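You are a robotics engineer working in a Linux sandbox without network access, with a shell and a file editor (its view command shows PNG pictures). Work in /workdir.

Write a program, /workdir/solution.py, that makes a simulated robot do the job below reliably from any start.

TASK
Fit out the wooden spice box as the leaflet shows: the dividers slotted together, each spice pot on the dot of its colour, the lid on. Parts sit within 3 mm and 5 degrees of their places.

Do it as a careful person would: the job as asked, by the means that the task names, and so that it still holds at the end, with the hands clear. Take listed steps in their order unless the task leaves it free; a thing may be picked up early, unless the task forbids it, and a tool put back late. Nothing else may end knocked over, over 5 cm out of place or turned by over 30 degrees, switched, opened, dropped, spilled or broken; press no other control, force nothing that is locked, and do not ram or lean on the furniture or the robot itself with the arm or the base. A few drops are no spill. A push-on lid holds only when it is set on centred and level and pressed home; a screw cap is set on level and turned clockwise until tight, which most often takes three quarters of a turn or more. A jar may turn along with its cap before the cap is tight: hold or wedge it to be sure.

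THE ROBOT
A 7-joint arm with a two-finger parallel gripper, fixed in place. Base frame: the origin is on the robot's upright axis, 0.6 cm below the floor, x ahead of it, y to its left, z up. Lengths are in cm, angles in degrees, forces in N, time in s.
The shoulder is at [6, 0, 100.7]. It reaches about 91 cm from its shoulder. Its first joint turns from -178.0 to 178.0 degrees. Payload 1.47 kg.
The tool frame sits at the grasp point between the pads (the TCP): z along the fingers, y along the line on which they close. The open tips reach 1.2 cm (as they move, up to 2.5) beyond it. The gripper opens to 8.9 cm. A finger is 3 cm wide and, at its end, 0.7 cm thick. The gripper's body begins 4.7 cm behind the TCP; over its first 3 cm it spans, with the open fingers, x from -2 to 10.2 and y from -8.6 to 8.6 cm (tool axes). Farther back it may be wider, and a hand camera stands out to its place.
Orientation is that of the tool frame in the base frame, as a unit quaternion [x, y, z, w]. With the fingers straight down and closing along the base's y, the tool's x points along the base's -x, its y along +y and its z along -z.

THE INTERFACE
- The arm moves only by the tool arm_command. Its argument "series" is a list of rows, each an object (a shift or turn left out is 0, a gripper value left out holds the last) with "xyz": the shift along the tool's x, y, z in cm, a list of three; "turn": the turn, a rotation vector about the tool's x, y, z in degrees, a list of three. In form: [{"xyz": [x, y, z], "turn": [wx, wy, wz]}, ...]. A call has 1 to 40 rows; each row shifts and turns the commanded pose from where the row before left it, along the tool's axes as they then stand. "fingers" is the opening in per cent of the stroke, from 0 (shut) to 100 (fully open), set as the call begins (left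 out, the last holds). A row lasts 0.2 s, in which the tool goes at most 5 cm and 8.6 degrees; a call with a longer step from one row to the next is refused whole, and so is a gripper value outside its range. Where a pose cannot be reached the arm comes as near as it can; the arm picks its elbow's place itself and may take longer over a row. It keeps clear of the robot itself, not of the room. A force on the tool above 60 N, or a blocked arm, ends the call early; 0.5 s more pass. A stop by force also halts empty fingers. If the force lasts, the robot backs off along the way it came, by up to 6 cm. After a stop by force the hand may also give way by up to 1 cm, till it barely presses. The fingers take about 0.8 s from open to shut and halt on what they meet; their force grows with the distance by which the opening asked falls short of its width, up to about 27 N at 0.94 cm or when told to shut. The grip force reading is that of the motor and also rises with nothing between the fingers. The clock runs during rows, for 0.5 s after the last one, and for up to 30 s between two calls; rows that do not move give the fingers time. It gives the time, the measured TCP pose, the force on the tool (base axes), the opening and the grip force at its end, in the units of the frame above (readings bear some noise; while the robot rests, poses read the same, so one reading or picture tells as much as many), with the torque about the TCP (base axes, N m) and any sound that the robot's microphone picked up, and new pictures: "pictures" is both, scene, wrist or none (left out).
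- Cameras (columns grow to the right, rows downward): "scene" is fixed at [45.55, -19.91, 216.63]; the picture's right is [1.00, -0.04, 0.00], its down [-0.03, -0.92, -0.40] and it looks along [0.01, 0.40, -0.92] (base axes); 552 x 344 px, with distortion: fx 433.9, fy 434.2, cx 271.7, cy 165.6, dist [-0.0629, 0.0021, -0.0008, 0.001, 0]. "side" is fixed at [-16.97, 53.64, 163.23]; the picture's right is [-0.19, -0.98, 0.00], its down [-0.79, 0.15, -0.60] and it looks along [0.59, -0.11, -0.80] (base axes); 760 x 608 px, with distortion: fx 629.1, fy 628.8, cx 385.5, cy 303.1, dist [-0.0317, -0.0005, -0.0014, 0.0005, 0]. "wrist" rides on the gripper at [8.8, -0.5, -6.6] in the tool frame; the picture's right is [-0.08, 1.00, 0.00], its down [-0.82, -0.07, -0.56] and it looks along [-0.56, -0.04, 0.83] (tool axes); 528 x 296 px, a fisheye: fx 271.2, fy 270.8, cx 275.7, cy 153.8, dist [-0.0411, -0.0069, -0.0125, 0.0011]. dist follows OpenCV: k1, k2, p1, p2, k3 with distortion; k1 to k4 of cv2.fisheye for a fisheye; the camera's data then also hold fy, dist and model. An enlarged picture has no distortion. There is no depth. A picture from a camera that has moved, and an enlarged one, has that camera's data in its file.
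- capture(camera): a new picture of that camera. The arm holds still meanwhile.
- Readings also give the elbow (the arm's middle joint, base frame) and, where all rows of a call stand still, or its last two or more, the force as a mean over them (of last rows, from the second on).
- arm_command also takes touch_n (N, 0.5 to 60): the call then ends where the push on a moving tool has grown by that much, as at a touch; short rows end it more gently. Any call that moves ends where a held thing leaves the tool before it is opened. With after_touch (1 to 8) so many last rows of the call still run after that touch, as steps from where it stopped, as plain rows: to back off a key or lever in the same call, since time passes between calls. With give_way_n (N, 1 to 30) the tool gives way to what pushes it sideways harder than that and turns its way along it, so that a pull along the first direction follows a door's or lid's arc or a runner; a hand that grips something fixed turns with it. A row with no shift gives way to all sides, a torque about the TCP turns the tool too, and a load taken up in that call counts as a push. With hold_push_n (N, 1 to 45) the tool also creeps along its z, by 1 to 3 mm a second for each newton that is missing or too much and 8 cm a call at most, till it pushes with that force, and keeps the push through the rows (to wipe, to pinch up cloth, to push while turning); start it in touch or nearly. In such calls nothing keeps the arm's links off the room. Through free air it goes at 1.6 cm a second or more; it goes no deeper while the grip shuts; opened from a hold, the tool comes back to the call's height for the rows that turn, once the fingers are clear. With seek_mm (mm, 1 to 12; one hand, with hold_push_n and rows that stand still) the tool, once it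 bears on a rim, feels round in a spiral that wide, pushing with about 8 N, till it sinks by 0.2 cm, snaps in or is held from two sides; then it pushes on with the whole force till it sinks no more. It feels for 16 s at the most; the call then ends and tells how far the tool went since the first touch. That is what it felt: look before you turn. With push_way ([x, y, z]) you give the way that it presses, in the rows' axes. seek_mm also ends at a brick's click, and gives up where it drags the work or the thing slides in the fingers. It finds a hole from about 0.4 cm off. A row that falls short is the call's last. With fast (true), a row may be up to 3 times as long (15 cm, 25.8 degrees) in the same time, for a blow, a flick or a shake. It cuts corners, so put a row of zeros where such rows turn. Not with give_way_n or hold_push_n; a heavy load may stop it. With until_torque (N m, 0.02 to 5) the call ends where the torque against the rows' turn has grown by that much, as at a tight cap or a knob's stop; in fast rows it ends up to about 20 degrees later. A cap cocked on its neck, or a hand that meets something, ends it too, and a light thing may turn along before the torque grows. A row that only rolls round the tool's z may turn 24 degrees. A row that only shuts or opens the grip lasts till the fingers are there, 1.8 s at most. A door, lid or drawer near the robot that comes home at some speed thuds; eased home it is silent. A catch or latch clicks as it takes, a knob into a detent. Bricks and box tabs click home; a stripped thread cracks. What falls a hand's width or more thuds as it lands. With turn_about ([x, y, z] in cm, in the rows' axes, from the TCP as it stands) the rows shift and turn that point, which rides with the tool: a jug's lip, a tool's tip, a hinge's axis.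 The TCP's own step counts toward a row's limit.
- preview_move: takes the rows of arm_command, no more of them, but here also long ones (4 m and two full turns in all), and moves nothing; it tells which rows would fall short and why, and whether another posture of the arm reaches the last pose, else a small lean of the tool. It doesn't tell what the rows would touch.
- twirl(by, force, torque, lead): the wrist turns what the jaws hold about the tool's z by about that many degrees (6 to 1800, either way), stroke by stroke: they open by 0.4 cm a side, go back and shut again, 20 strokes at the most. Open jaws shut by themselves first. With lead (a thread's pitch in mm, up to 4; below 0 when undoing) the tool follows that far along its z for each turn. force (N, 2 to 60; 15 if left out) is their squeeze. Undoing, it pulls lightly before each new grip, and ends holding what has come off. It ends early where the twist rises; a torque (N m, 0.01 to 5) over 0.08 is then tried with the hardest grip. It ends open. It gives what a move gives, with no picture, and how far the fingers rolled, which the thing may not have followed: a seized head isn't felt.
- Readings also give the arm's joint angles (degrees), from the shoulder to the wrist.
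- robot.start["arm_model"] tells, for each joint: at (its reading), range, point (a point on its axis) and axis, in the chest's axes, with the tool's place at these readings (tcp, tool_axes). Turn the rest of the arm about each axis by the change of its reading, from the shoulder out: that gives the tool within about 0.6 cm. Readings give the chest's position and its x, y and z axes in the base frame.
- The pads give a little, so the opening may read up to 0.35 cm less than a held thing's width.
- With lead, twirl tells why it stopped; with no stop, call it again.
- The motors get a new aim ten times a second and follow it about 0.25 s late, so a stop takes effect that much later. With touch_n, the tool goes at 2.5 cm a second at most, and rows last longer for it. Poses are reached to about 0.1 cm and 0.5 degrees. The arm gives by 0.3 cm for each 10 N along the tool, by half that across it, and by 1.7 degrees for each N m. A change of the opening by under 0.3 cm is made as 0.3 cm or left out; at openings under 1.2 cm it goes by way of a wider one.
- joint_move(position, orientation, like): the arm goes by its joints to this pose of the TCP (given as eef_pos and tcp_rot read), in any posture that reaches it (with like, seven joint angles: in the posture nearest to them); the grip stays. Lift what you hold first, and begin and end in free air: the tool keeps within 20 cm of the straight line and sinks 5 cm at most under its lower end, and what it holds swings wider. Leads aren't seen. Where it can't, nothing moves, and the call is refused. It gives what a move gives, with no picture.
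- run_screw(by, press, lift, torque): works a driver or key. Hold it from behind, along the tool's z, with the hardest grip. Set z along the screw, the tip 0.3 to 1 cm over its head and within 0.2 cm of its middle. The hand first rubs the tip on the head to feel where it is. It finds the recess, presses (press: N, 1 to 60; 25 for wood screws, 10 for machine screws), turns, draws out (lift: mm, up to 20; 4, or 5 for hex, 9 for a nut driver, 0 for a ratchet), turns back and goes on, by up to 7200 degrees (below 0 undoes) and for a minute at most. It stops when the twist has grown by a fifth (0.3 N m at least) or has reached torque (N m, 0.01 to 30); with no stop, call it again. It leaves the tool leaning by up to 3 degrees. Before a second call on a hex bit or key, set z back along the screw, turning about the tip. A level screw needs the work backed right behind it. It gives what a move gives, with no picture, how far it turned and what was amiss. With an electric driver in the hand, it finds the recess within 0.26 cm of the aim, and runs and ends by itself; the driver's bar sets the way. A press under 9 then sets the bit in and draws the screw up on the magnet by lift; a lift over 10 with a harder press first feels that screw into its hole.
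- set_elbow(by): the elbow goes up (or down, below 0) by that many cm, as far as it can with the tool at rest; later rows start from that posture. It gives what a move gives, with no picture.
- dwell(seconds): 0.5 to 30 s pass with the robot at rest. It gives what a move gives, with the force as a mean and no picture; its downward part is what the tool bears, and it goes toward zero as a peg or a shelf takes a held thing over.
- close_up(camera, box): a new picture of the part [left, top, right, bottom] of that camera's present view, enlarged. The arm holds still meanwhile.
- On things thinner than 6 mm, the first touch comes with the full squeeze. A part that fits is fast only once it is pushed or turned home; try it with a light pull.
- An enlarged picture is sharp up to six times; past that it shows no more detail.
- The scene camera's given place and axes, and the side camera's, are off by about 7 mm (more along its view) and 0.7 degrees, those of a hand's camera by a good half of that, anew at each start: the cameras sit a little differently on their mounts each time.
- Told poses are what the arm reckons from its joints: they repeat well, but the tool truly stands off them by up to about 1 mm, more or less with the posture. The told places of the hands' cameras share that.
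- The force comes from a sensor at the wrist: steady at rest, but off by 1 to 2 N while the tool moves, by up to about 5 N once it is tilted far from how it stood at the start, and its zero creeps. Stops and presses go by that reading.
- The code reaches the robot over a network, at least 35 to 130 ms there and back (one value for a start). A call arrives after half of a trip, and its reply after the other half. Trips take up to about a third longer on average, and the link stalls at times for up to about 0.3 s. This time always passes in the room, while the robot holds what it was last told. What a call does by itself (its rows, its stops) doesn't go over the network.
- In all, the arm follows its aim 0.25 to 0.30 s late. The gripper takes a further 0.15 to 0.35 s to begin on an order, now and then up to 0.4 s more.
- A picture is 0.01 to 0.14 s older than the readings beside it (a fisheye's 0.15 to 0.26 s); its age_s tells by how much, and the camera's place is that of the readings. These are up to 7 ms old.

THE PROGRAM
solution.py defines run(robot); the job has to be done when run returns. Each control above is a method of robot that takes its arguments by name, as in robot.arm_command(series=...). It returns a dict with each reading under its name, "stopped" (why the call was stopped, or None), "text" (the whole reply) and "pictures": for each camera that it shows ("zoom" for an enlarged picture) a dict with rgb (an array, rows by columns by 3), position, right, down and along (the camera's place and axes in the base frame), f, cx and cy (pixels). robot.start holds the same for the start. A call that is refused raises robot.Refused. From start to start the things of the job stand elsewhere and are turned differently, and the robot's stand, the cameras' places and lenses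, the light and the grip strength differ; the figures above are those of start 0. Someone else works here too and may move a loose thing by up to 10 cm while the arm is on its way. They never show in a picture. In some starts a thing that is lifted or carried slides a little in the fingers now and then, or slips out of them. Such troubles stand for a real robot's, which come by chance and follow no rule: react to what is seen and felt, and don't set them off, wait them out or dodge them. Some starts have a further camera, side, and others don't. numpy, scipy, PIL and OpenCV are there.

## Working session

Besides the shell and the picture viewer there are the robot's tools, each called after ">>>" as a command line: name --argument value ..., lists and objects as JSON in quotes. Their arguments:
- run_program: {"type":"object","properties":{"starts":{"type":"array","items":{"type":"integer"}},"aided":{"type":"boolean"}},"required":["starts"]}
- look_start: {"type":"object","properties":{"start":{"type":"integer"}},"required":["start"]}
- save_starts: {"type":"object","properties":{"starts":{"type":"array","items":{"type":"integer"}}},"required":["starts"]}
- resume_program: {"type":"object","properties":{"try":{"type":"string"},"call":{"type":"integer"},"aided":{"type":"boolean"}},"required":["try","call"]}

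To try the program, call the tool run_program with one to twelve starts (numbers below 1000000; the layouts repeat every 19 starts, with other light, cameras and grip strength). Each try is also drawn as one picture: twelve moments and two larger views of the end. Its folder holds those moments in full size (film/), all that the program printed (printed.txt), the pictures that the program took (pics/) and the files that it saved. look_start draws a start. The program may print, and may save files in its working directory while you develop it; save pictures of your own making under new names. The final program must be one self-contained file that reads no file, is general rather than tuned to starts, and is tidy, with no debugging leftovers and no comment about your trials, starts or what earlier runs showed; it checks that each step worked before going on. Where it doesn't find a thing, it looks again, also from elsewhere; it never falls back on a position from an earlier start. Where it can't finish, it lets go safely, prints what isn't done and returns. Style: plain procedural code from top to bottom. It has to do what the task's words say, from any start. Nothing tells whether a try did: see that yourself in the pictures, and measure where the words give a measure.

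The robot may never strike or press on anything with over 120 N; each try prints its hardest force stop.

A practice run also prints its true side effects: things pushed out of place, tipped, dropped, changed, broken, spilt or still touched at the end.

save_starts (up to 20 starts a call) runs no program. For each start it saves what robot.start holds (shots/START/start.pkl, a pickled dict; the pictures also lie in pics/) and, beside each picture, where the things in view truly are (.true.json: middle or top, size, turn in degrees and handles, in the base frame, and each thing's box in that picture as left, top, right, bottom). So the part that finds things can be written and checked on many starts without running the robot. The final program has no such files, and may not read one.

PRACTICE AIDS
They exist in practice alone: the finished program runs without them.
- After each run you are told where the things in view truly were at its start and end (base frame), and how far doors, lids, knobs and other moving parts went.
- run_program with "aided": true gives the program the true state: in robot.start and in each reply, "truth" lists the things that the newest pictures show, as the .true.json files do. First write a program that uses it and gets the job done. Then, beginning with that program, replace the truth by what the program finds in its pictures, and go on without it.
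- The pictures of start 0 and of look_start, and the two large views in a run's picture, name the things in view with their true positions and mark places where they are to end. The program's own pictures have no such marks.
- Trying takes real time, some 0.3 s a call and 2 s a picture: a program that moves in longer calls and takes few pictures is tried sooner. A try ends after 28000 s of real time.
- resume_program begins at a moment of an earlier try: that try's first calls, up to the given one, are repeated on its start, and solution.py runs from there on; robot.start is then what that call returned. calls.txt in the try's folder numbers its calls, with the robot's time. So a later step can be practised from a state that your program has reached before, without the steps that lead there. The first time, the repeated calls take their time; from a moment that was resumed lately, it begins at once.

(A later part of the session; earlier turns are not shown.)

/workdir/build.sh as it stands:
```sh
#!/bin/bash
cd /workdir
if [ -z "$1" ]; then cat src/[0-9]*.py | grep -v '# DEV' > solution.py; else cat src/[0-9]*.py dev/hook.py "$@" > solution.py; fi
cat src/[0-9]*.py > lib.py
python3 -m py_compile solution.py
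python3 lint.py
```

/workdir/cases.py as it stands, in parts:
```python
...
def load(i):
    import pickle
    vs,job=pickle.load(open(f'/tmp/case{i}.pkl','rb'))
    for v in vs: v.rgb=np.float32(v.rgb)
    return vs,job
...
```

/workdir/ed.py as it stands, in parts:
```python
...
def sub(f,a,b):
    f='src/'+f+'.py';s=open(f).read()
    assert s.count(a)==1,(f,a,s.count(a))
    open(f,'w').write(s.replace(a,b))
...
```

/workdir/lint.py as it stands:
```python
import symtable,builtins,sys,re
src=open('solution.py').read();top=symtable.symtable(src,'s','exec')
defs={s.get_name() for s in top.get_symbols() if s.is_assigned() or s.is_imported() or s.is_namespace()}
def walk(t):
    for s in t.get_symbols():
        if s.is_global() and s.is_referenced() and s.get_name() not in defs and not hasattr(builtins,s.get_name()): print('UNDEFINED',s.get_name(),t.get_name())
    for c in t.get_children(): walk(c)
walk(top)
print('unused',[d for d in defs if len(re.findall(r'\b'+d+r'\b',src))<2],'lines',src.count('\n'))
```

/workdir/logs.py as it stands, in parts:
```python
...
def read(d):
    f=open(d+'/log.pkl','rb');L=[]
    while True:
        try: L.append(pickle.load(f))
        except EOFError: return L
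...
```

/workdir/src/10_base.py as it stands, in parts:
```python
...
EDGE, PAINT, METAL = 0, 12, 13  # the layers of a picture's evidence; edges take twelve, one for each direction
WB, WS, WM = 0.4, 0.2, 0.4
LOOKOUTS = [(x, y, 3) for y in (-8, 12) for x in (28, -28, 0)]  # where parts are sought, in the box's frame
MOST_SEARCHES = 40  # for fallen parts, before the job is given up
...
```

```bash
cd /workdir; cat src/45_fallen.py src/50_handle.py
```

```text
# ---------------------------------------------------------------- seeing a part that has fallen

def marks_of(part):
    """Marks on a part: what is seen there, the place from the part's middle, the way along an edge,
    the normals of the faces that meet there, and the mark's weight when both of them are in sight."""
    x, y, z = np.eye(3)
    top = part.high / 2 * z
    marks = []
    if part.kind == "pot":
        spokes = ring(16)
        for before, spoke, after in zip(np.roll(spokes, 1, axis=0), spokes, np.roll(spokes, -1, axis=0)):
            rim, way = POT_RADIUS * spoke, np.cross(z, spoke)
            marks += [(EDGE, 0.98 * rim + top, way, z, spoke, 1), (EDGE, rim - top, way, -z, spoke, 0.7),
                      (PAINT, rim / 2 + top, x, z, z, 0.6), (METAL, rim / 2 - top, x, -z, -z, WB)]
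            for along in (-1.5, -0.5, 0.5, 1.5):
                marks += [(EDGE, rim + along * z, z, before + spoke, spoke + after, WS)]
            marks += [(METAL, rim + along * z, x, spoke, spoke, WM) for along in (-1.4, 1.4)]
    elif part.kind == "lid":
        for out, along in product(ring(4), (-8, -4, 0, 4, 8)):
            way = np.cross(z, out)
            marks += [(EDGE, BOX_HALF * out + along * way + top, way, z, out, 1),
                      (EDGE, LID_WINDOW * out + along * way + top, way, z, z, 1),
                      (EDGE, BOX_HALF * out + along * way - top, way, -z, out, 0)]
        knob = top + (KNOB_HIGH - 0.5) * z
        for spoke in ring(10):
            marks += [(EDGE, knob + KNOB_RADIUS * spoke, np.cross(z, spoke), z, spoke, 0),
                      (PAINT, knob + 0.6 * spoke, x, z, z, 1)]
    else:
        notch = (0.4, 1.1) if part.colour == "pale" else (-0.4, -1.1)
        for face, sign in product((y, -y), (1, -1)):
            middle = DIVIDER_THICK / 2 * face
            for along in (-8.7, -6.9, -5, -1.7, 0, 1.7, 5, 6.9, 8.7):
                marks += [(EDGE, middle + along * x + sign * top, x, face, sign * z, 0.8),
                          (PAINT, middle + along * x + sign * z, x, face, face, 0.6),
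                          (PAINT, along * x + sign * top, x, sign * z, sign * z, 0.2)]
            marks += [(EDGE, middle + sign * DIVIDER_HALF * x + up * z, z, face, sign * x, 0.4) for up in (-0.8, 0, 0.8)]
            marks += [(EDGE, middle + (sign * PITCH / 2 + side) * x + up * z, z, face, face, 0.7)
                      for side, up in product((-0.36, 0.36), notch)]
    return [np.float32(column) for column in zip(*marks)]


def evidence(job, view, part, hidden):
    """Maps of a picture's edges, of the part's colour and of bare metal: a coarse and a fine set."""
    slopes = np.stack(np.gradient(cv2.GaussianBlur(shade(view.rgb), (0, 0), 1), axis=(1, 0)), axis=-1)
    sizes = [norm(slopes @ way[:2], axis=-1) for way in ring(24)]
    maps = [np.maximum(sizes[index + 6] - 1.5 * sizes[index], 0) / (sizes[index + 6] + 0.04) for index in range(12)]
    gaps = [norm(hue(view.rgb) - hue(job.colours[colour]), axis=-1) for colour in (part.colour, "white")]
    maps = np.float32(np.dstack(maps + [1 / (1 + (gap / 0.12) ** 4) for gap in gaps]))
    sets = []
    for layers in (cv2.blur(cv2.dilate(maps, np.ones((5, 5))), (7, 7)), cv2.GaussianBlur(maps, (0, 0), 0.8)):
        layers = layers - cv2.blur(layers, (81, 81))
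        sets.append(layers * clear_of(view, hidden)[..., None])
    return sets


def likeness(views, maps, marks, frames):
    """How well each of many poses agrees with the pictures."""
    kinds, *vectors, weights = marks
    total = np.zeros(len(frames))
    for view, layers in zip(views, maps):
        local = np.float32(inv(view.camera) @ frames).transpose(1, 0, 2)[:3]
        points, ways, first, second = (local[..., :3] @ column.T for column in vectors)
        points += local[..., 3:]
        first, second = (np.sum(points * normals, axis=0) < 0 for normals in (first, second))
        rays = points[:2] / points[2]
        direction = np.rint(np.arctan2(*(ways[:2] - rays * ways[2])[::-1]) * (12 / np.pi)).astype(int) % 12
        columns, rows = (np.clip(ray * view.f + middle + 0.5, 0, size - 1).astype(int)
                         for ray, middle, size in zip(rays, view.middle, layers.shape[1::-1]))
        found = layers[rows, columns, np.where(kinds == EDGE, direction, kinds.astype(int))]
        total += np.sum(found * np.where(first & second, weights, first ^ second), axis=1)
    return total / len(views)


def poses(places, turns):
    frames = np.tile(np.eye(4), (len(places), 1, 1))
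    frames[:, :3, :3], frames[:, :3, 3] = turns.as_matrix(), places
    return frames


def ways_to_lie(job, part, where, count):
    """Random poses in which a part may have come to rest round a point."""
    chance = job.chance
    roll = np.where(chance.random(count) < 0.3, chance.uniform(-180, 180, count), chance.choice([-90, 0, 90], count))
    spread, heights, pitch = {"pot": (9, 2.3 + chance.exponential(1, count), 0),
                              "divider": (5, chance.uniform(0.3, 5.6, count), 7),
                              "lid": (3, chance.uniform(1.7, 7, count), 6)}[part.kind]
    if part.kind == "lid":
        roll = chance.normal(0, pitch, count)
    turns = Rotation.from_euler("ZYX", np.c_[chance.uniform(0, 360, count), chance.normal(0, pitch, count), roll], True)
    return poses(np.c_[chance.normal(where[:2], spread, (count, 2)), job.table + heights], turns)


def changes_since(job, part):
    """Takes again the pictures from before a part was taken, as maps: 1 where something is new, -1 where not."""
    changes = []
    for old in part.pictures:
        if travel(job, old.tool):
            new = look(job)
            spots = np.dstack(np.meshgrid(*map(np.arange, old.rgb.shape[1::-1])))
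            points = moved(old.camera, 37 * np.dstack([(spots - old.middle) / old.f, np.ones(spots.shape[:2])]))
            gap = norm(cv2.GaussianBlur(shade(colours_at(new, points)) - shade(old.rgb), (0, 0), 2), axis=-1)
            gap = cv2.blur(np.minimum(gap / 0.08, 2) - 1, (9, 9)) * clear_of(old, [*part.stood, *new.fingers])
            changes.append(SimpleNamespace(**{**vars(old), "rgb": np.dstack([gap] * 3)}))
    return changes


def novelty(changes, marks, frames):
    """How far each of many poses lies where something is new, from -1 to 1."""
    points = 0.7 * marks[1][::len(marks[1]) // 13] @ frames[:, :3, :3].transpose(0, 2, 1) + frames[:, None, :3, 3]
    return np.clip(sum(colours_at(change, points)[..., 0].mean(axis=1) for change in changes), -1, 1)


def shaken(job, part, frame, size, rate):
    """Improves a pose by trying small changes, and the part turned over; gives the score and the pose."""
    for _ in range(3):
        shakes = job.chance.normal(0, size, (100, 6)) * (job.chance.random((100, 6)) < 0.5) * part.shake
        shakes[:2] = 0
        shakes[1, 3] = 0 if part.kind == "lid" else 180
        batch = frame @ poses(shakes[:, :3], Rotation.from_rotvec(shakes[:, 3:], degrees=True))
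        scores = rate(batch)
        frame = batch[scores.argmax()]
    return scores.max(), frame


def is_mouth(views, pot, frame):
    """Whether some pictures show a pot's rim at a pose. By colour, the bare base looks much like white spice."""
    _, shares = fit(views, frame, lambda view, frame: part_edges(view, pot, frame), (0.2, 0.2, 0.2, 3, 3, 0),
                    (0.35, 0.2, 0.12))
    return shares.max() > 0.78


def spot_fallen(job, views, changes, part, where):
    """Scores and poses at which some pictures show a part, however it lies; the best come first."""
    def rate(frames, maps, marks):
        return likeness(views, maps, marks, frames) + 5 * novelty(changes, marks, frames) * len(marks[0]) / count

    hidden = []
    if part.kind == "pot":
        hidden += [moved(pot, drum(POT_RADIUS + 0.25, -0.4, 0)) for pot in job.pots if is_mouth(views[:1], part, pot)]
        hidden.append(moved(job.box, dot_of(part.colour) + drum(DOT_RADIUS + 0.2, 0, 0)))
    coarse, fine = zip(*(evidence(job, view, part, hidden) for view in views))
    marks, to_top = marks_of(part), pose(UP * part.high / 2)
    count = len(marks[0])
    chosen = job.chance.permutation(count)[:55]
    frames = []
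    for _ in range(250):
        batch = ways_to_lie(job, part, where, 2000)
        batch = batch[np.argsort(-rate(batch, coarse, [column[chosen] for column in marks]))[:100]]
        frames += list(batch[np.argsort(-rate(batch, coarse, marks))[:2]])
    for size, maps, kept in ((0.5, coarse, 120), (0.3, coarse, 60), (0.2, fine, 30), (0.1, fine, 15), (0.05, fine, 8)):
        found = [shaken(job, part, frame, size, lambda batch: rate(batch, maps, marks)) for frame in frames]
        scores, frames = [], []
        for score, frame in sorted(found, key=lambda entry: -entry[0]):
            known = any(norm((frame - other)[:3, 2:] * (2, 1)) < 0.7 for other in frames)
            crowded = sum(same_spot(part, frame, other) for other in frames) >= kept // 5
            if len(frames) < kept and not (known or crowded or is_fitted(job, part, frame @ to_top)):
                scores.append(score)
                frames.append(frame)
    paints = likeness(views, fine, [column[marks[0] == PAINT] for column in marks], np.array(frames))
    print("  fallen", *[f"{s:.1f}/{p:.1f}/{n:.1f}t{tilt_of(f):.0f}" for s, p, n, f in zip(scores, paints, novelty(changes, marks, np.array(frames)) + 0 * paints, frames)][:4])  # DEV
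    return [(score, frame @ to_top) for score, paint, frame in zip(scores, paints, frames)
            if score > part.plain and (paint > 0.8 or part.kind == "pot" and tilt_of(frame) > 50)]


def right_way_round(views, pot, frame):
    """The white pot's pose with the mouth at the right end: by its rim if it stands, else as it was laid down."""
    ways = sorted((frame, frame @ pose(-UP * POT_HIGH, (180, 0, 0))), key=tilt_of)
    if tilt_of(ways[0]) < 55:
        return ways[0] if is_mouth(views, pot, ways[0]) else ways[1]
    return frame if pot.laid is None else max(ways, key=lambda way: way[:3, 2] @ pot.laid[:3, 2])


# ---------------------------------------------------------------- taking a part

def prism_of(part, frame):
    """A standing part as an obstacle: the pose of its top, its half sizes and the radius of its corners."""
    return frame, {"divider": (DIVIDER_HALF, DIVIDER_THICK / 2, 0), "pot": (0, 0, POT_RADIUS),
                   "lid": (BOX_HALF, BOX_HALF, 0)}[part.kind]


def obstacles_known(job):
    prisms = [prism_of(part, job.box @ part.seat) for part in job.fitted]
    prisms += [(pot, (0, 0, POT_RADIUS)) for pot in job.pots]
    for side, (outer, top) in product(four_sides(), ((WALL_OUT, WALL_TOP), (BOX_HALF, LEDGE_TOP))):
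        prisms.append((job.box @ side @ pose(((WALL_IN + outer) / 2, 0, top)), ((outer - WALL_IN) / 2, outer, 0)))
    return prisms


def room_at(points, prisms):
    """The least gap, up to 1 cm, between some points and some obstacles."""
    gaps = [1.0]
    for frame, sizes in prisms:
        local = (points - frame[:3, 3]) @ frame[:3, :3]
        beyond = np.abs(local[:, :2]) - sizes[:2]
        aside = norm(np.maximum(beyond, 0), axis=1) + np.minimum(beyond.max(axis=1), 0) - sizes[2]
        gaps.append(np.maximum(aside, local[:, 2]).min())
    return min(gaps)


def room_for_hand(job, goal, opening, prisms):
    """The least gap between the hand at a pose and the table or some obstacles."""
    fingers = [(x, sign * (opening / 2 + out), tip_reach(opening) - back)
               for x in (-1.5, -0.5, 0.5, 1.5) for sign in (-1, 1) for back, out in FINGER_OUTLINE]
    body = moved(goal, np.vstack([block((-2, 2), np.linspace(-7, 7, 6), [-4.7]), block((6, 10.2), (-3, 0, 3), [-4.7]),
                                  block([-4.5], (-3, 0, 3), (-9, -13, -17))]))
    return min(room_at(np.vstack([moved(goal, fingers), body]), prisms), body[:, 2].min() - job.table - 1.6)


def grip_pose(part, frame, yaw, lean):
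    """Where the hand holds a part to seat it: the finger tips stay above the dividers and walls of the box."""
    facing = frame @ level((0, 0, 0), yaw - yaw_of(frame))
    if part.kind == "pot":
        return facing @ hand((0, 0, -1.05), 0, lean) @ pose((0, 0, -tip_reach(part.width) - 0.02 * lean))
    if part.kind == "lid":
        return facing @ hand((0, 0, KNOB_HIGH - 0.7), 0, lean) @ pose((0, 0, -1.3))
    return facing @ hand((1.0, 0, -0.8), 0, lean) @ pose((0, 0, -1.4))


def in_hand(part, frame, grip):
    """A part's pose in the hand. A pot is round, so its frame is turned to face the camera."""
    held = inv(grip) @ frame
    if part.kind == "pot":
        held = held @ level((0, 0, 0), bearing(held[0, :2]))
    held[1, 3] -= moved(held, -UP * part.high / 2)[1]
    return held


def seats_for(job, part, held, spare):
    """The ways round that a held part can be seated within the arm's reach."""
    seats = [part.seat @ level((0, 0, 0), turn) for turn in part.turns]
    return [seat for seat in seats
            if all(in_reach(job, raised(job.box @ seat @ inv(held), up), spare) for up in (0, part.entry))]


def choose_grip(job, part, frame):
    """The hand's best pose on a standing part, or None if it is out of reach."""
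    heading, prisms = outward(job, place(frame)), obstacles_known(job)
    yaws = [yaw_of(frame), yaw_of(frame) + 180] if part.kind == "divider" else heading + np.arange(-130, 131, 10)
    choices = []
    for yaw, spare in product(yaws, (1.2, 0.4)):
        for lean in range(21 if part.kind == "lid" else 0, 66, 3):
            grip = grip_pose(part, frame, yaw, lean)
            if (all(in_reach(job, raised(grip, up), spare) for up in (0, 7))
                    and seats_for(job, part, in_hand(part, frame, grip), spare)):
                cost = abs(wrap(yaw - heading)) + 6 * lean - 200 * spare
                if part.kind == "pot":
                    towards_box = abs(wrap(yaw - bearing(place(job.box) - place(frame))))
                    cost += 1.5 * towards_box - 500 * room_for_hand(job, grip, part.opening + 0.4, prisms)
                choices.append((cost, yaw, lean))
                break
    return grip_pose(part, frame, *min(choices)[1:]) if choices else None


def approach(job, part, view, frame):
    """Brings the open fingers over a part, looking again on the way; gives the part's pose and the grip, or None."""
    turning = 0 if part.kind == "pot" else 2
    frame = measure([view], part, frame, (0.3, 0.3, 0, 0, 0, turning))
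    grip = None if frame is None else choose_grip(job, part, frame)
    if grip is None:
        return None
    set_fingers(job, part.opening)
    for height in (next(up for up in (14, 12, 10, 7) if in_reach(job, raised(grip, up), 0.4)), HOVER):
        if not travel(job, raised(grip, height)):
            return None
        views = [view, look(job)]
        seen = refine_divider(job, views, part.colour, frame) if part.kind == "divider" and height > HOVER else frame
        print("  ends", place(inv(frame) @ seen)[0])  # DEV
        seen = measure(views, part, seen, (0.2, 0.2, 0.25, 0, 0, turning))
        if seen is None:
            return None
        frame, grip = seen, seen @ inv(frame) @ grip
    return frame, grip


def holds(job):
    return job.holding is not None and abs(job.readings["width"] - job.holding) < 0.35


def way_out(grip):
    """The steepest way up that leads along the pads."""
    way = UP - grip[:3, 1] * grip[2, 1]
    return way / norm(way)


def let_go(job, opening=None):
    set_fingers(job, opening or job.holding + 0.7)
    job.holding = None
    shift_by(job, way_out(job.tool) * HOVER, 0.8)


def lift(job, part, held):
    """Lifts a gripped part to the height at which it is carried; gives its pose in the hand, or None."""
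    if holds(job):
        shift_by(job, UP * 2, 0.5)
        lowest = np.vstack(solids_of(part, job.tool @ held))[:, 2].min()
        rise_to(job, job.tool[2, 3] + (job.box @ part.seat)[2, 3] - part.high + part.entry - lowest)
    return held if holds(job) else None


def pick_up(job, part, frame, grip, width):
    """Takes a part from under the open fingers; gives its pose in the hand, or None."""
    opening, way = job.readings["width"], way_out(grip)
    job.left_at, job.taken_at = place(frame), grip
    if glide(job, pose(way * HOVER) @ grip):
        shift_by(job, -way * HOVER, LEAST_SHIFT, touch_n=3.5)
    print("  reach", norm(place(job.tool) - place(grip)))  # DEV
    job.shut_on = norm(place(job.tool) - place(grip)) < 0.7
    if job.shut_on:
        set_fingers(job, SHUT)
        job.holding = width
        print("  grip", job.readings["width"], place(in_hand(part, frame, job.tool)), 180 - tilt_of(grip), job.readings["force"])  # DEV
    held = lift(job, part, in_hand(part, frame, job.tool))
    if held is None:
        print("EVENT missed", part.name)  # DEV
        let_go(job, opening)
    return held


def take_standing(job, part, middle):
    """Looks for a part that stands near a point and takes it; gives whether it was there, and its pose in the hand."""
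    view = look_at(job, middle, 37)
    for frame in spot(job, view, part, middle) if view else []:
        found = approach(job, part, view, frame)
        if found:
            job.sources[part.kind].append(found[0])
            part.stood, part.pictures = solids_of(part, found[0]), [view, job.overview]
            return True, pick_up(job, part, *found, part.width)
    rise_to(job, job.table + 30)
    return False, None


# ---------------------------------------------------------------- seating a part

def choose_seat(job, part, held):
    """Of the ways round that a part may sit, the one that suits the arm best."""
    def cost(seat):
        goal = job.box @ seat @ inv(held)
        return abs(wrap(yaw_of(goal) - yaw_of(job.tool))) + abs(wrap(yaw_of(goal) - outward(job, place(goal))))

    return min(seats_for(job, part, held, 1.0) or seats_for(job, part, held, 0) or [part.seat], key=cost)


def look_in_hand(job, part, held, freedom):
    """Measures a held part and the box in one picture; gives the pose in the hand and whether the box was there."""
    view = look(job, 45 if part.kind == "lid" else 32)
    frame = measure([view], part, view.tool @ held, freedom)
    if frame is None:
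        print("EVENT unseen in hand")  # DEV
        frame = view.tool @ held
    return inv(view.tool) @ frame, track_box(job, view, solids_of(part, frame))


def line_up(job, part, seat, held):
    """Steers a held part over its seat by eye; gives its pose in the hand, or None if it or the box is gone."""
    freedom = {"divider": (0, 0.1, 0, 0, 0, 0.5), "pot": (0.4, 0.1, 0.3, 0, 0, 0), "lid": (0.3, 0.3, 0.2, 1, 1, 2)}
    if part.kind == "divider":  # its end shows clearly against the floor, but not against the wall
        if not glide(job, raised(job.box @ seat, part.entry + 0.3) @ inv(held) @ pose((-4, 0, 0)), 2.5):
            return None
        held, _ = look_in_hand(job, part, held, (0.5, 0.1, 0, 0, 0, 0.5))
    for attempt in range(8):
        if not glide(job, raised(job.box @ seat, part.entry) @ inv(held), 2.5) or not holds(job):
            return None
        held, box_seen = look_in_hand(job, part, held, freedom[part.kind])
        off = np.vstack(solids_of(part, job.tool @ held)) - np.vstack(solids_of(part, job.box @ seat))
        print("  off", norm(off[:, :2], axis=1).max(), place(inv(job.box @ seat) @ job.tool @ held), turn_of(inv(job.box @ seat) @ job.tool @ held))  # DEV
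        if not box_seen:
            if not find_box_again(job) or not travel(job, raised(job.box @ seat, part.entry) @ inv(held)):
                return None
        elif norm(off[:, :2], axis=1).max() < part.play * (1 + attempt / 4):
            return held
    return None


def rub_in(job):
    """Moves a part that has caught on an edge round in small circles, under a light push."""
    circles = [pose(radius * spoke) @ job.aim for radius in (0.2, 0.3) for spoke in ring(12)]
    follow(job, [job.aim] * 4 + circles + [job.aim] * 3, hold_push_n=3, push_way=(-job.aim[2, :3]).tolist())


def put_in(job, part, held):
    """Carries a part to its seat and lets it go there; False if it did not go in."""
    seat = choose_seat(job, part, held)
    for attempt in range(3):
        lined_up = line_up(job, part, seat, held) if holds(job) else None
        job.left_at = place(job.tool)
        if lined_up is None:
            continue
        held = lined_up
        home = (job.box @ seat @ inv(held))[2, 3]
        feel_down(job, home - 0.2, 3.5)
        print("  down", job.tool[2, 3] - home, job.readings["force"], job.readings["wrist_torque"])  # DEV
        if job.tool[2, 3] > home + part.engaged and holds(job):
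            rub_in(job)
            feel_down(job, min(home, job.tool[2, 3]) - LEAST_SHIFT, 3.5)
            print("EVENT rubbed", part.name, job.tool[2, 3] - home)  # DEV
        if job.tool[2, 3] < home + part.engaged:
            let_go(job)
            return True
        rise_to(job, home + part.entry)
    return False


def press_home(job, part):
    """Presses on the middle of a seated part with the shut fingers; tells whether it is down."""
    top = moved(job.box @ part.seat, UP * (KNOB_HIGH if part.kind == "lid" else 0))
    goal = hand(top + UP * tip_reach(SHUT), yaw_of(job.tool))
    glide(job, raised(goal, 3))
    set_fingers(job, SHUT)
    if not feel_down(job, goal[2, 3] - 0.9, 3):
        follow(job, [job.aim] * 10, hold_push_n=10)
    proud = job.tool[2, 3] - goal[2, 3]
    print("  press", proud, job.readings["force"])  # DEV
    rise_to(job, goal[2, 3] + HOVER)
    return abs(proud) < 0.4


def is_seated(job, part):
    """Whether the last picture of the box shows a divider or a pot in its seat."""
    turning, least = (0, 0.7) if part.kind == "pot" else (2, 0.45)
    frame = measure([job.overview], part, job.box @ part.seat, (0.3, 0.3, 0, 0, 0, turning), least)
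    if frame is None:
        return False
    part.sits = inv(job.box) @ frame
    off = place(inv(part.seat) @ part.sits)
    return (abs(off[1]) if part.kind == "divider" else norm(off)) < 0.2


def is_shut(job, lid):
    """Looks at the lid from two sides and tells whether it is down all round."""
    seat = job.box @ lid.seat
    views = [view for view in (look_at(job, place(seat), 30, turn, 0, 38) for turn in (-70, 70)) if view]
    frame = measure(views, lid, seat, (0.3, 0.3, 0.3, 2, 2, 2)) if views else None
    return frame is not None and norm(place(inv(seat) @ frame) / (0.6, 0.6, 0.3)) < 1 and tilt_of(frame) < 1.5


def is_home(job, part):
    """Checks a part that has just been let go in its seat."""
    if part.kind == "lid":
        return is_shut(job, part) or press_home(job, part) and is_shut(job, part)
    return (part.kind == "pot" or press_home(job, part)) and watch_box(job, part) and is_seated(job, part)
```

```bash
cd /workdir; cat src/60_recover.py src/80_begin.py; cat dev/hook.py dev/drop.py dev/full.py
```

```text
# ---------------------------------------------------------------- righting a part that has fallen

def set_down(job, goal):
    """Carries a held part over a pose of the hand, lowers it until it touches and lets it go; tells whether it is there."""
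    travel(job, raised(goal, 3))
    job.left_at = place(job.tool)
    if holds(job):
        feel_down(job, goal[2, 3] - 1, 3)
    there = holds(job) and norm(place(job.tool) - place(goal)) < 1.5
    print("  set down", there, job.tool[2, 3] - goal[2, 3], job.readings["joint angles"])  # DEV
    let_go(job)
    return there


def lean_to_stand(held):
    """The lean of the hand at which a held pot will drop onto its base, or None."""
    lean = min(range(-20, 59, 2), key=lambda lean: max(tilt_of(hand((0, 0, 0), 0, lean) @ held), 8) + 0.1 * abs(lean))
    return lean if tilt_of(hand((0, 0, 0), 0, lean) @ held) < 36 else None


def pot_grips(job, part, frame):
    """Ways to take a fallen pot, as cost, pose of the hand and width: round its wall, or else by its ends."""
    tilt, mouth = tilt_of(frame), bearing(frame[:3, 2])
    ways = [(turn, part.width, depth, 0.8) for depth in (2.2, 1.2, 0.3)
            for turn in (range(0, 360, 30) if abs(tilt - 90) > 75 else (0, 180))]
    if abs(tilt - 90) < 20:
        ways += [(turn, part.high, 2.2, past) for turn in (-90, 90) for past in (0.5, -0.9)]
    grips = []
    for (turn, width, depth, past), lean in product(ways, range(-25, 56, 5)):
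        grip = hand(moved(frame, -UP * depth), mouth + turn, lean) @ pose((0, 0, past - tip_reach(width)))
        held = inv(grip) @ frame
        stand = lean_to_stand(held)
        left = 70 if stand is None else tilt_of(hand((0, 0, 0), 0, stand) @ held) + 0.2 * abs(stand)
        grips.append((left + 0.5 * abs(lean) - 10 * (depth + past), grip, width))
    return grips


def stand_up(job, part, held):
    """Sets a pot on the empty divider rest: on its base, or else lying where the combs keep it from rolling off."""
    slots = [place(source) for source in job.sources["divider"]]
    middle = (np.min(slots, axis=0) + np.max(slots, axis=0)) / 2
    heading = outward(job, middle)
    away = heading + wrap(yaw_of(job.sources["divider"][-1]) + 90 - heading, 180)
    yaw, lean = heading + np.copysign(45, wrap(yaw_of(job.box) + 90 - heading)), lean_to_stand(held)
    if lean is None:
        lean = min(range(-20, 59, 2), key=lambda lean: abs(tilt_of(hand(middle, 0, lean) @ held) - 90) + 0.3 * abs(lean))
        mouth = bearing((hand(middle, 0, lean) @ held)[:3, 2])
        yaw = away + 180 - mouth if abs(lean) < 25 else yaw + wrap(away - mouth - yaw, 180)
    for nearer in range(5):
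        goal = hand(moved(level(middle, heading), (-nearer, 0, 0)), yaw, lean) @ pose(-moved(held, -UP * part.high / 2))
        goal = raised(goal, job.table + REST_FLOOR - moved(goal @ held, drum(POT_RADIUS, -POT_HIGH, 0))[:, 2].min())
        if in_reach(job, raised(goal, 10)):
            break
    print("EVENT stand", lean, round(tilt_of(goal @ held)))  # DEV
    part.laid = goal @ held if set_down(job, goal) else None


def upper_face(frame):
    """The middle of the broad face that a fallen divider shows."""
    return frame @ pose((0, 0, -DIVIDER_HIGH / 2), (np.copysign(90, -frame[2, 1]), 0, 0)) @ pose(UP * DIVIDER_THICK / 2)


def divider_grips(job, part, frame):
    """Ways to take a divider that lies flat by its long edges, as cost, pose of the hand and width."""
    grips = []
    for along, turn, lean in product((0, -5.5, 5.5, -8.4, 8.4), (0, 180), (0, -10, 10, 20, 30)):
        grip = upper_face(frame) @ hand((along, 0, -0.85), turn, lean) @ pose((0, 0, -tip_reach(part.high)))
        grip = raised(grip, 0.02 * abs(lean))
        grips.append((2 * abs(along) + 2 * abs(lean) + 0.05 * abs(wrap(yaw_of(grip) - outward(job, place(grip)))),
                      grip, part.high))
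    return grips


def scoop(job, part, held):
    """Lays a flat divider across a corner of the box, then tips up its top edge with a finger and grips that."""
    def laying(corner):
        flat = corner @ pose(UP * DIVIDER_THICK / 2, (0, -90, 0))
        return max((flat @ level((0, 0, 0), turn) @ inv(held) for turn in (-90, 90)), key=tilt_of)

    def cost(corner):
        return abs(abs(wrap(yaw_of(corner) - heading)) - 80) - 200 * in_reach(job, raised(laying(corner), 9), 0.6)

    heading, opening = outward(job, place(job.box)), 3.7
    corner = min((job.box @ side @ level((0, 0, 0), 45) @ pose((8.7, 0, WALL_TOP)) for side in four_sides()), key=cost)
    if not set_down(job, laying(corner)):
        return None
    grip = min((corner @ pose(turn=(0, -45, 0)) @ hand((opening / 2 - 0.35, 0, tip_reach(opening) - 1.6), turn)
                for turn in (-90, 90)), key=lambda grip: abs(wrap(yaw_of(grip) - heading)))
    set_fingers(job, opening)
    way = way_out(grip)
    if travel(job, pose(way * HOVER) @ grip):
        shift_by(job, -way * HOVER, LEAST_SHIFT, touch_n=4)
    if norm(place(job.tool) - place(grip)) < 0.5:
        shift_by(job, UP, LEAST_SHIFT)
        set_fingers(job, SHUT)
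        job.holding, job.taken_at = part.width, job.tool
    print("EVENT scoop", job.readings["width"])  # DEV
    held = lift(job, part, inv(grip_pose(part, pose((-1, 0, 0)), 0, 0)))
    if held is None:
        let_go(job, opening)
    return held


def ranked(job, grips, prisms):
    """The grips that are in reach and leave room for the hand, the best first and no two at the same spot."""
    kept = []
    rooms = [room_for_hand(job, grip, width + 0.9, prisms) for _, grip, width in grips]
    for room, (_, grip, width) in sorted(zip(rooms, grips), key=lambda entry: entry[1][0] - 40 * min(entry[0], 0.6)):
        if (room > -0.1 and all(in_reach(job, raised(grip, up), 0.6) for up in (0, 10))
                and all(norm((grip - other)[:3, 1::2]) > 1.3 for other, _ in kept)):
            kept.append((grip, width))
    return kept


def drag_clear(job, part, frame, prisms):
    """Drags a fallen part with the finger tips to where the fingers can get at it."""
    flat = part.kind == "divider"
    top = upper_face(frame) if flat else level(moved(frame, -UP * part.high / 2) + UP * POT_RADIUS, bearing(frame[:3, 2]) + 90)
    outline = block(np.linspace(-9.5, 9.5, 20), (-1.4, -0.7, 0, 0.7, 1.4), [0]) if flat else ring(16) * 2.2 - UP * 2
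    shifts = [top[:3, :3] @ shift for shift in job.chance.permutation([(4.5, 0, 0), (-4.5, 0, 0), (0, 1.5, 0), (0, -1.5, 0)])]
    shift = max(shifts, key=lambda shift: (room_at(moved(top, outline) + shift, prisms) > 0, len(
        ranked(job, (divider_grips if flat else pot_grips)(job, part, pose(shift) @ frame), prisms)) > 0))
    heading = outward(job, place(top))
    yaw = heading + wrap(yaw_of(top) - heading, 180)
    goal = hand(place(top) + UP * tip_reach(SHUT), yaw)
    print("EVENT drag", top[:3, :3].T @ shift)  # DEV
    set_fingers(job, SHUT)
    if travel(job, raised(goal, HOVER)) and not feel_down(job, goal[2, 3] - 0.7, 3):
        follow(job, [job.aim] * 4 + [pose(shift * step / 12) @ job.aim for step in range(1, 13)], hold_push_n=3)
    shift_by(job, UP * HOVER, 0.8)


def is_untouched(job, part, frame):
    """Whether a pose is that of a divider's twin, which still stands in the rest."""
    return part.kind == "divider" and tilt_of(frame) < 12 and all(
        norm(place(frame) - place(source)) > 2 for source in job.sources["divider"])


def take_fallen(job, part, middle):
    """Looks from all sides for a part that lies near a point, and takes it or leaves it better placed.

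    Gives whether it was there, and its pose in the hand if it is held ready for its seat.
    """
    job.searches += 1
    if job.searches > MOST_SEARCHES:
        return False, None
    set_fingers(job, OPEN)
    changes = changes_since(job, part)
    views = [look_at(job, middle, 37)] + [look_at(job, middle, 38, turn, -11) for turn in range(-150, 151, 60)]
    views = [view for view in views if view]
    if len(views) < 4:
        return False, None
    others = {other.kind == "pot" or other.colour: other for other in [*parts_in_order(), part]}
    standing = [prism_of(other, frame) for other in others.values() for frame in spot(job, views[0], other, middle)]
    found = spot_fallen(job, views, changes, part, middle)
    if not found:
        return False, None
    _, frame = max(found, key=lambda entry: entry[0] - 8 * is_untouched(job, part, entry[1]))
    if part.colour == "white":
        frame = right_way_round(views, part, frame)
    job.left_at = place(frame)
    print("EVENT fallen", part.name, round(tilt_of(frame)))  # DEV
    centre = moved(frame, -UP * part.high / 2)
    job.pots = [pot for pot in job.pots if norm((place(pot) - centre)[:2]) > POT_RADIUS]
    prisms = obstacles_known(job) + [prism for prism in standing if room_at(centre[None], [prism]) == 1]
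    upright = part.kind == "lid" or part.kind == "divider" and tilt_of(frame) < 48
    if upright:
        grips = [(grip, part.width) for grip in [choose_grip(job, part, frame)] if grip is not None]
    else:
        grips = ranked(job, (pot_grips if part.kind == "pot" else divider_grips)(job, part, frame), prisms)
    for grip, width in grips[:3]:
        set_fingers(job, part.opening if upright else width + 0.9)
        if not travel(job, pose(way_out(grip) * HOVER) @ grip):
            continue
        held = pick_up(job, part, frame, grip, width)
        if held is not None and not upright:
            return True, (stand_up if part.kind == "pot" else scoop)(job, part, held)
        if held is not None or job.shut_on:
            return True, held
    if not upright:
        drag_clear(job, part, frame, prisms)
    return True, None


# ---------------------------------------------------------------- the job

def begin(robot):
    """Everything that the steps share: the arm's state and what is known of the things so far."""
    start = robot.start
    job = SimpleNamespace(
        robot=robot, model=start["arm_model"], chest=pose(start["chest position"]), camera_error=np.eye(4),
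        box=None, table=None, colours=None, overview=None, searches=0, chance=np.random.default_rng(0),
        fitted=[],  # the parts that are in their seats
        pots=[],  # the other pots in the last picture
        sources={"divider": [], "pot": [], "lid": []},  # where parts stood when they were taken
        holding=None, taken_at=None, shut_on=False,  # the last grip: its width, its pose, whether the fingers got there
        left_at=None, mishaps=[])  # where the part in work was last, and where parts were lost before
    note(job, start)
    job.chest[:3, :3] = np.array(start["chest axes"]).T
    job.shoulder = moved(job.chest, job.model["point"][1])
    job.mount = inv(job.tool) @ told_camera(start["pictures"]["wrist"])
    return job


def fetch(job, part):
    """Seeks a part where it was left, then all round the box; gives whether it was found, and its pose in the hand."""
    lookouts = sorted(moved(job.box, LOOKOUTS),
                      key=lambda point: -sum(norm(point - place(source)) < 18 for source in job.sources[part.kind]))
    plans = []
    if job.left_at is not None:
        point = np.r_[job.left_at[:2], job.table + 2]
        job.mishaps = [point] + [other for other in job.mishaps if norm(other - point) > 8]
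        plans = [(take_fallen, point)] if part.kind == "divider" else [(take_standing, point), (take_fallen, point)]
    plans += [(take_standing, point) for point in 2 * lookouts]
    plans += [(take_fallen, point) for point in job.mishaps + lookouts]
    for take, point in plans:
        found, held = take(job, part, point)
        if found:
            return True, held
    return False, None


def fit_part(job, part, attempts, last_seen=None):
    """Fetches a part, seats it and checks it, starting over where a step fails."""
    job.left_at = last_seen
    for attempt in range(attempts):
        print("PART", part.name, attempt, job.readings["time"])  # DEV
        found, held = fetch(job, part)
        if not found:
            break
        if held is not None and put_in(job, part, held):
            if is_home(job, part):
                job.fitted.append(part)
                return True
            print("EVENT unseated", part.name)  # DEV
        if holds(job):
            print("EVENT put back", part.name)  # DEV
            set_down(job, job.taken_at)
        job.holding = None
        watch_box(job, part)
    return False


def fit_pots(job, pots):
    """Fits the pots. Then it goes over them again, for those that were hemmed in or have been jolted since."""
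    for attempts in (8, 8, 8):
        troubles = 0
        for pot in pots:
            was_in = any(other is pot for other in job.fitted)
            job.fitted = [other for other in job.fitted if other is not pot]
            if was_in and is_seated(job, pot):
                job.fitted.append(pot)
            else:
                troubles += 1
                fit_part(job, pot, attempts, place(job.box @ pot.seat) if was_in else None)
        if not troubles:
            break
    return sum(part.kind == "pot" for part in job.fitted) == len(pots)


def run(robot):
    job = begin(robot)
    parts = parts_in_order()
    dividers, pots, (lid,) = ([part for part in parts if part.kind == kind] for kind in ("divider", "pot", "lid"))
    try:
        if not (find_box(job) and watch_box(job, parts[0])):
            print("The box was not found.")
        elif all(fit_part(job, divider, 12) for divider in dividers) and fit_pots(job, pots):
            fit_part(job, lid, 12)
    except robot.Refused as refusal:
        print("The robot refused a move:", refusal)
    if holds(job):
        feel_down(job, job.table + 2, 3)
        let_go(job)
    if job.table is not None:
        rise_to(job, job.table + 25)
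    missing = [part.name for part in parts if not any(other is part for other in job.fitted)]
    print("Not in place: " + ", ".join(missing) if missing else "The spice box is fitted out.")

import pickle, traceback, builtins
np.set_printoptions(precision=2, suppress=True, linewidth=200)
class Rec:
    def __init__(s, r):
        s.r = r; s.start = r.start; s.Refused = r.Refused; s.n = 0
        s.f = open('log.pkl', 'wb'); s.put('start', {}, r.start)
    def put(s, name, k, r):
        d = dict(r); d['pictures'] = {c: {a: b for a, b in p.items() if a != 'rgb'} for c, p in r.get('pictures', {}).items()}
        pickle.dump((name, k, d), s.f); s.f.flush()
    def __getattr__(s, name):
        def call(**k):
            s.n += 1
            try: r = getattr(s.r, name)(**k)
            except s.Refused as e:
                s.put(name, k, {'refused': str(e)}); print('REFUSED', name, e); raise
            s.put(name, k, r)
            odd = [l for l in r['text'].split('\n') if name != 'close_up' and not l.startswith(('mean force', 'time', 'eef', 'tcp', 'force', 'wrist_t', 'width', 'grip_f', 'joint', 'elbow', 'chest')) and 'as much as was asked' not in l]
            if odd: print('  !!', odd)
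            return r
        return call
_rec = [None]; _out = [None]
def print(*a):
    if _out[0] is None: _out[0] = open('out.txt', 'w')
    builtins.print(f'[{_rec[0].n}]', *[round(float(x), 3) if isinstance(x, (float, np.floating)) else x for x in a], file=_out[0], flush=True)
def _wrap(fn):
    def go(robot):
        _rec[0] = Rec(robot)
        try: fn(_rec[0])
        except Exception:
            print(traceback.format_exc()); builtins.print('CRASH')
    return go
_fit = fit; _ff = [None]; _views = {}
def fit(views, guess, model, freedom, reaches=(0.6, 0.3, 0.15)):
    r = _fit(views, guess, model, freedom, reaches)
    if _ff[0] is None: _ff[0] = open('fits.pkl', 'wb')
    import sys
    L = sys._getframe(1).f_locals
    for view, share in zip(views, r[1]):
        pickle.dump(dict(n=view.n, ns=[v.n for v in views], who=sys._getframe(1).f_code.co_name, by=sys._getframe(2).f_code.co_name, view={k: v for k, v in vars(view).items() if k != 'rgb'}, guess=guess, freedom=freedom, pose=r[0], share=share, edges=np.float32(model(view, r[0])),
                     part=L.get('part'), job={k: v for k, v in vars(L['job']).items() if k in ('box', 'table', 'colours')} if 'job' in L else None), _ff[0]); _ff[0].flush()
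    return r
_close_up = close_up
def close_up(*a):
    v = _close_up(*a); v.n = _rec[0].n
    return v
_look = look
def look(job, *a):
    v = _look(job, *a)
    with open('views.pkl', 'ab') as f: pickle.dump(({k: x for k, x in vars(v).items() if k != 'rgb'}, {k: x for k, x in vars(job).items() if k not in ('robot', 'readings')}), f)
    return v
P_DROP=dict(divider=.35,pot=.5,lid=.9);MOST_SEARCHES=22
_arm={'n':None,'done':set()};_rng=[None]
_pick=pick_up
def pick_up(job,part,*a):
    if _rng[0] is None: _rng[0]=np.random.default_rng(int(abs(job.robot.start['pictures']['wrist']['f'])*1000))
    _arm['n']=None
    if part.name not in _arm['done']:
        _arm['done'].add(part.name)
        if _rng[0].random()<P_DROP[part.kind]: _arm['n']=int(_rng[0].integers(7,22));_arm['part']=part
    return _pick(job,part,*a)
_follow=follow
def follow(job,path,**o):
    if _arm['n'] is None or o or not holds(job): return _follow(job,path,**o)
    k=_arm['n']
    if k>=len(path): _arm['n']-=len(path);return _follow(job,path)
    _arm['n']=None
    if k: _follow(job,path[:k])
    _follow(job,path[k:k+3],fingers=100*(job.holding+.45)/OPEN)
    _follow(job,[job.aim]*5)
    _follow(job,[job.aim]*5,fingers=0)
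    p=_arm['part'];T=[t for t in job.readings.get('truth',[]) if p.kind in t['name'] and (p.colour in t['name'] or p.kind=='lid')]
    print('EVENT INJ',p.name.split()[-2:][0],*[f"{np.round(moved(inv(job.box),t['centre']),1).tolist()}t{t['tilt']}".replace(' ','') for t in sorted(T,key=lambda t:norm(t['centre']-place(job.tool))-t['tilt'])[:1]])
    return False
run=_wrap(run)
run = _wrap(run)
```

```bash
cd /workdir; cat > /tmp/e.py <<'EOF'
from ed import *
sub('src/10_base.py','WB, WS, WM = 0.4, 0.2, 0.4\n','')
sub('src/45_fallen.py','-z, -z, WB)','-z, -z, 0.4)')
sub('src/45_fallen.py','spoke + after, WS)','spoke + after, 0.2)')
sub('src/45_fallen.py','spoke, spoke, WM)','spoke, spoke, 0.4)')
EOF
cat ed.py; PYTHONPATH=. python3 /tmp/e.py; ./build.sh; grep -c DEV solution.py; ls runs/019_start27 runs/019_start18; df -h . | tail -1; du -sh runs
```

```text
import re
def sub(f,a,b):
    f='src/'+f+'.py';s=open(f).read()
    assert s.count(a)==1,(f,a,s.count(a))
    open(f,'w').write(s.replace(a,b))
def func(f,name,new):
    """replace a top-level function by new text"""
    f='src/'+f+'.py';s=open(f).read()
    m=re.search(r'^def '+name+r'\(.*?(?=^\n\n\S|\Z)',s,re.S|re.M);assert m,name
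    new=new.strip('\n')+'\n' if new.strip() else ''
    s=s[:m.start()]+new+s[m.end():]
    open(f,'w').write(re.sub(r'\n{4,}','\n\n\n',s))
unused ['run'] lines 1504
0
runs/019_start18:
calls.txt
film
film.png
fits.pkl
log.pkl
out.txt
pics
printed.txt
solution.py
views.pkl

runs/019_start27:
calls.txt
film
film.png
fits.pkl
log.pkl
out.txt
pics
printed.txt
solution.py
views.pkl
/dev/vda        252G   65G   17G  80% /
63G	runsTraceback (most recent call last):
  File "/tmp/e.py", line 2, in <module>
    sub('src/10_base.py','WB, WS, WM = 0.4, 0.2, 0.4\n','')
    ~~~^^^^^^^^^^^^^^^^^^^^^^^^^^^^^^^^^^^^^^^^^^^^^^^^^^^^
  File "/workdir/ed.py", line 3, in sub
    f='src/'+f+'.py';s=open(f).read()
                       ~~~~^^^
FileNotFoundError: [Errno 2] No such file or directory: 'src/src/10_base.py.py'
```

```bash
cd /workdir; sed -i "s#src/##; s#\.py'#'#" /tmp/e.py; PYTHONPATH=. python3 /tmp/e.py; ./build.sh; du -sh runs/* | sort -h | tail -12; du -sh runs/019_start18/*; cat cases.py
```

```text
unused ['run'] lines 1503
51M	runs/016_start10
52M	runs/018_start14
59M	runs/016_start5
64M	runs/016_start9
69M	runs/018_start17
89M	runs/018_start15
147M	runs/018_start16
744M	runs/018_start18
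1.9G	runs/019_start27
5.8G	runs/019_start25
11G	runs/019_start19
43G	runs/019_start18
56K	runs/019_start18/calls.txt
2.7M	runs/019_start18/film
1.4M	runs/019_start18/film.png
3.3G	runs/019_start18/fits.pkl
8.1M	runs/019_start18/log.pkl
72K	runs/019_start18/out.txt
261M	runs/019_start18/pics
0	runs/019_start18/printed.txt
80K	runs/019_start18/solution.py
40G	runs/019_start18/views.pkl
import logs,glob,numpy as np
from types import SimpleNamespace as NS
MORE={'018_start13':[52,109,149,262,303],'018_start14':[268],'018_start15':[51,127,208,266,304,488,655,750,823],'018_start16':[313,352,612],'018_start17':[52,114,175,347,618],'018_start18':[53,259,492,544,683,1127,1248,1534]}
def ring_case(d,n):
    from lib import place,pose
    V=logs.views(d);name=[' '.join(l.split()[2:-2]) for l in open(d+'/out.txt') if 'PART' in l and int(l[1:l.find(']')])<n][-1]
    ns=sorted(k for k in V if k<=n)[-7:];first=max(i for i,k in enumerate(ns) if abs(np.degrees(np.arcsin(V[k][0]['tool'][2,0]))-15)<.7 or i==0)
    if first<=3: ns=ns[first:]
    A=np.zeros((3,3));b=np.zeros(3)
    for k in ns:
        v=V[k][0];u=v['tool'][:3,:3]@pose(turn=(0,-24,0))[:3,2];P=np.eye(3)-np.outer(u,u);A+=P;b+=P@place(v['camera'])
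    return name,np.linalg.solve(A,b),ns
def cases():
    import pickle,os
    if os.path.exists('cases.pkl') and os.path.getmtime('cases.pkl')>os.path.getmtime('cases.py'): return pickle.load(open('cases.pkl','rb'))
    C=_cases()
    for c in C:
        c.views=[logs.at(c.d,n)[0] for n in c.ns];c.job=logs.at(c.d,c.ns[0])[1]
        for v in c.views: v.rgb=np.uint8(v.rgb)
    for i,c in enumerate(C): pickle.dump((c.views,c.job),open(f'/tmp/case{i}.pkl','wb'));del c.views,c.job
    pickle.dump(C,open('cases.pkl','wb'));return C
def load(i):
    import pickle
    vs,job=pickle.load(open(f'/tmp/case{i}.pkl','rb'))
    for v in vs: v.rgb=np.float32(v.rgb)
    return vs,job
def _cases():
    C=[]
    for d in sorted(glob.glob('runs/014_*'))+['runs/012_start1','runs/012_start6']+['runs/'+k for k in MORE]:
        L=logs.read(d)
        if '012' in d: X=[('left dark divider',[66.5,-4,76.5],[93,96,98,100,102,104])] if 'start1' in d else [('left dark divider',[64,-9,77],[125,127,129,131,133,135])]
        elif d[5:] in MORE: X=[ring_case(d,n) for n in MORE[d[5:]]]
        else: X=[eval(l.split('CASE')[1]) for l in open(d+'/out.txt') if 'CASE' in l]
        for name,where,ns in X:
            col,kind=('spice '+name).split()[-2:]
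            T=[]
            for n in ns:
                for t in L[n][2]['truth']:
                    if t['name'].startswith(col+' ') and kind in t['name'] and all(np.linalg.norm(np.subtract(t['centre'],u['centre']))>.3 for u in T): T.append(t)
            C.append(NS(d=d,name=name,where=np.array(where),ns=ns,truth=T,kind=kind,all={tuple(t['centre']) for n in ns for t in L[n][2]['truth'] if 'centre' in t}))
    return C
if __name__=='__main__':
    import cv2
    ims=[]
    for i,c in enumerate(cases()):
        print(i,c.d[9:],c.name[-12:],len(c.ns),[(t['tilt'],round(t['centre'][2]-c.where[2]+2,1),round(float(np.linalg.norm((t['centre']-c.where)[:2])))) for t in c.truth])
        if max(t['tilt'] for t in c.truth)>5:
            im=cv2.resize(np.uint8(255*(cv2.imread(logs.pics(c.d)[c.ns[1]])[40:440,64:464]/255)**.7),(300,300),interpolation=cv2.INTER_AREA);cv2.putText(im,f'{i} {c.name}',(3,12),0,.45,(0,255,255),1);ims.append(im)
    logs.sheet(ims,6)
```

```bash
cd /workdir; cat logs.py; python3 - <<'EOF'
s=open('dev/hook.py').read()
s=s.replace("class Rec:","""class _P(pickle.Pickler):
    def reducer_override(s, o):
        if isinstance(o, np.ndarray) and o.size > 50000: return (int, (0,))
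        return NotImplemented
def _dump(o, f): _P(f).dump(o)
class Rec:""").replace("pickle.dump(","_dump(")
open('dev/hook.py','w').write(s)
EOF
cat > /tmp/slim.py <<'EOF'
import pickle,sys,os,numpy as np
class P(pickle.Pickler):
    def reducer_override(s,o):
        if isinstance(o,np.ndarray) and o.size>50000: return (int,(0,))
        return NotImplemented
for f in sys.argv[1:]:
    with open(f,'rb') as a, open(f+'.t','wb') as b:
        while True:
            try: o=pickle.load(a)
            except EOFError: break
            P(b).dump(o)
    os.replace(f+'.t',f)
EOF
time python3 /tmp/slim.py runs/019_start*/views.pkl runs/019_start*/fits.pkl runs/018_start18/views.pkl; du -sh runs; df -h . | tail -1
```

```text
import pickle
def read(d):
    f=open(d+'/log.pkl','rb');L=[]
    while True:
        try: L.append(pickle.load(f))
        except EOFError: return L
import cv2, numpy as np
from types import SimpleNamespace as NS
def fits(d):
    f=open(d+'/fits.pkl','rb');L=[]
    while True:
        try: x=pickle.load(f)
        except EOFError: return L
        x=NS(**x);x.d=d;x.job=NS(**x.job) if x.job else None;L.append(x)
import functools,glob
@functools.lru_cache(None)
def pics(d):
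    ns=[i for i,l in enumerate(read(d)) if l[0]=='close_up']
    return dict(zip(ns[::-1],sorted(glob.glob(d+'/pics/*zoom.png'),key=lambda f:-int(f.split('/')[-1].split('_')[0]))))
def view(x):
    v=NS(**x.view);v.rgb=np.float32(cv2.imread(pics(x.d)[x.n])[...,::-1]);return v
@functools.lru_cache(None)
def views(d):
    f=open(d+'/views.pkl','rb');V={}
    while True:
        try: v,j=pickle.load(f);V[v['n']]=(v,j)
        except EOFError: return V
def at(d,n):
    v,j=views(d)[n];return view(NS(view=v,d=d,n=n)),NS(**j)
def draw(v,items,g=.7):
    from lib import pixels,moved
    im=np.uint8(255*(v.rgb[...,::-1]/255)**g).copy()
    for (P,E),c in zip(items,[(0,0,255),(0,255,0),(255,0,255),(255,255,0)]*5):
        for p in pixels(v,moved(P,E[:,0])): cv2.circle(im,tuple(np.int32(p*16)),10,c,-1,cv2.LINE_AA,4)
    return im
def sheet(ims,cols=4,out='pics/m.png'):
    h=max(i.shape[0] for i in ims);w=max(i.shape[1] for i in ims);cols=min(cols,len(ims))
    M=np.zeros((-(-len(ims)//cols)*h,cols*w,3),np.uint8)
    for k,i in enumerate(ims): M[k//cols*h:k//cols*h+i.shape[0],k%cols*w:k%cols*w+i.shape[1]]=i
    k=min(1,1700/M.shape[1]);cv2.imwrite(out,cv2.resize(M,None,fx=k,fy=k,interpolation=cv2.INTER_AREA))
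if __name__=='__main__':
    import sys,glob
    ims=[]
    for a in sys.argv[1:]:
        if not a.isdigit(): d='runs/'+a;F=fits(d);continue
        a=str(min(n for n in pics(d) if n>=int(a)));X=[x for x in F if x.n==int(a)]
        X=list({(x.who,x.part and x.part.name):x for x in sorted(X,key=lambda x:x.share)}.values())
        im=draw(view(X[0]),[(x.pose,x.edges) for x in X]) if X else np.uint8(255*(cv2.imread(pics(d)[int(a)])/255)**.7)
        cv2.putText(im,d[5:]+' '+a,(3,12),0,.45,(0,255,255),1);ims.append(im)
    sheet(ims,4 if len(ims)!=6 else 3)
2.9G	runs
/dev/vda        252G  4.8G   77G   6% /
real	0m31.685s
user	0m2.813s
sys	0m10.248s
```

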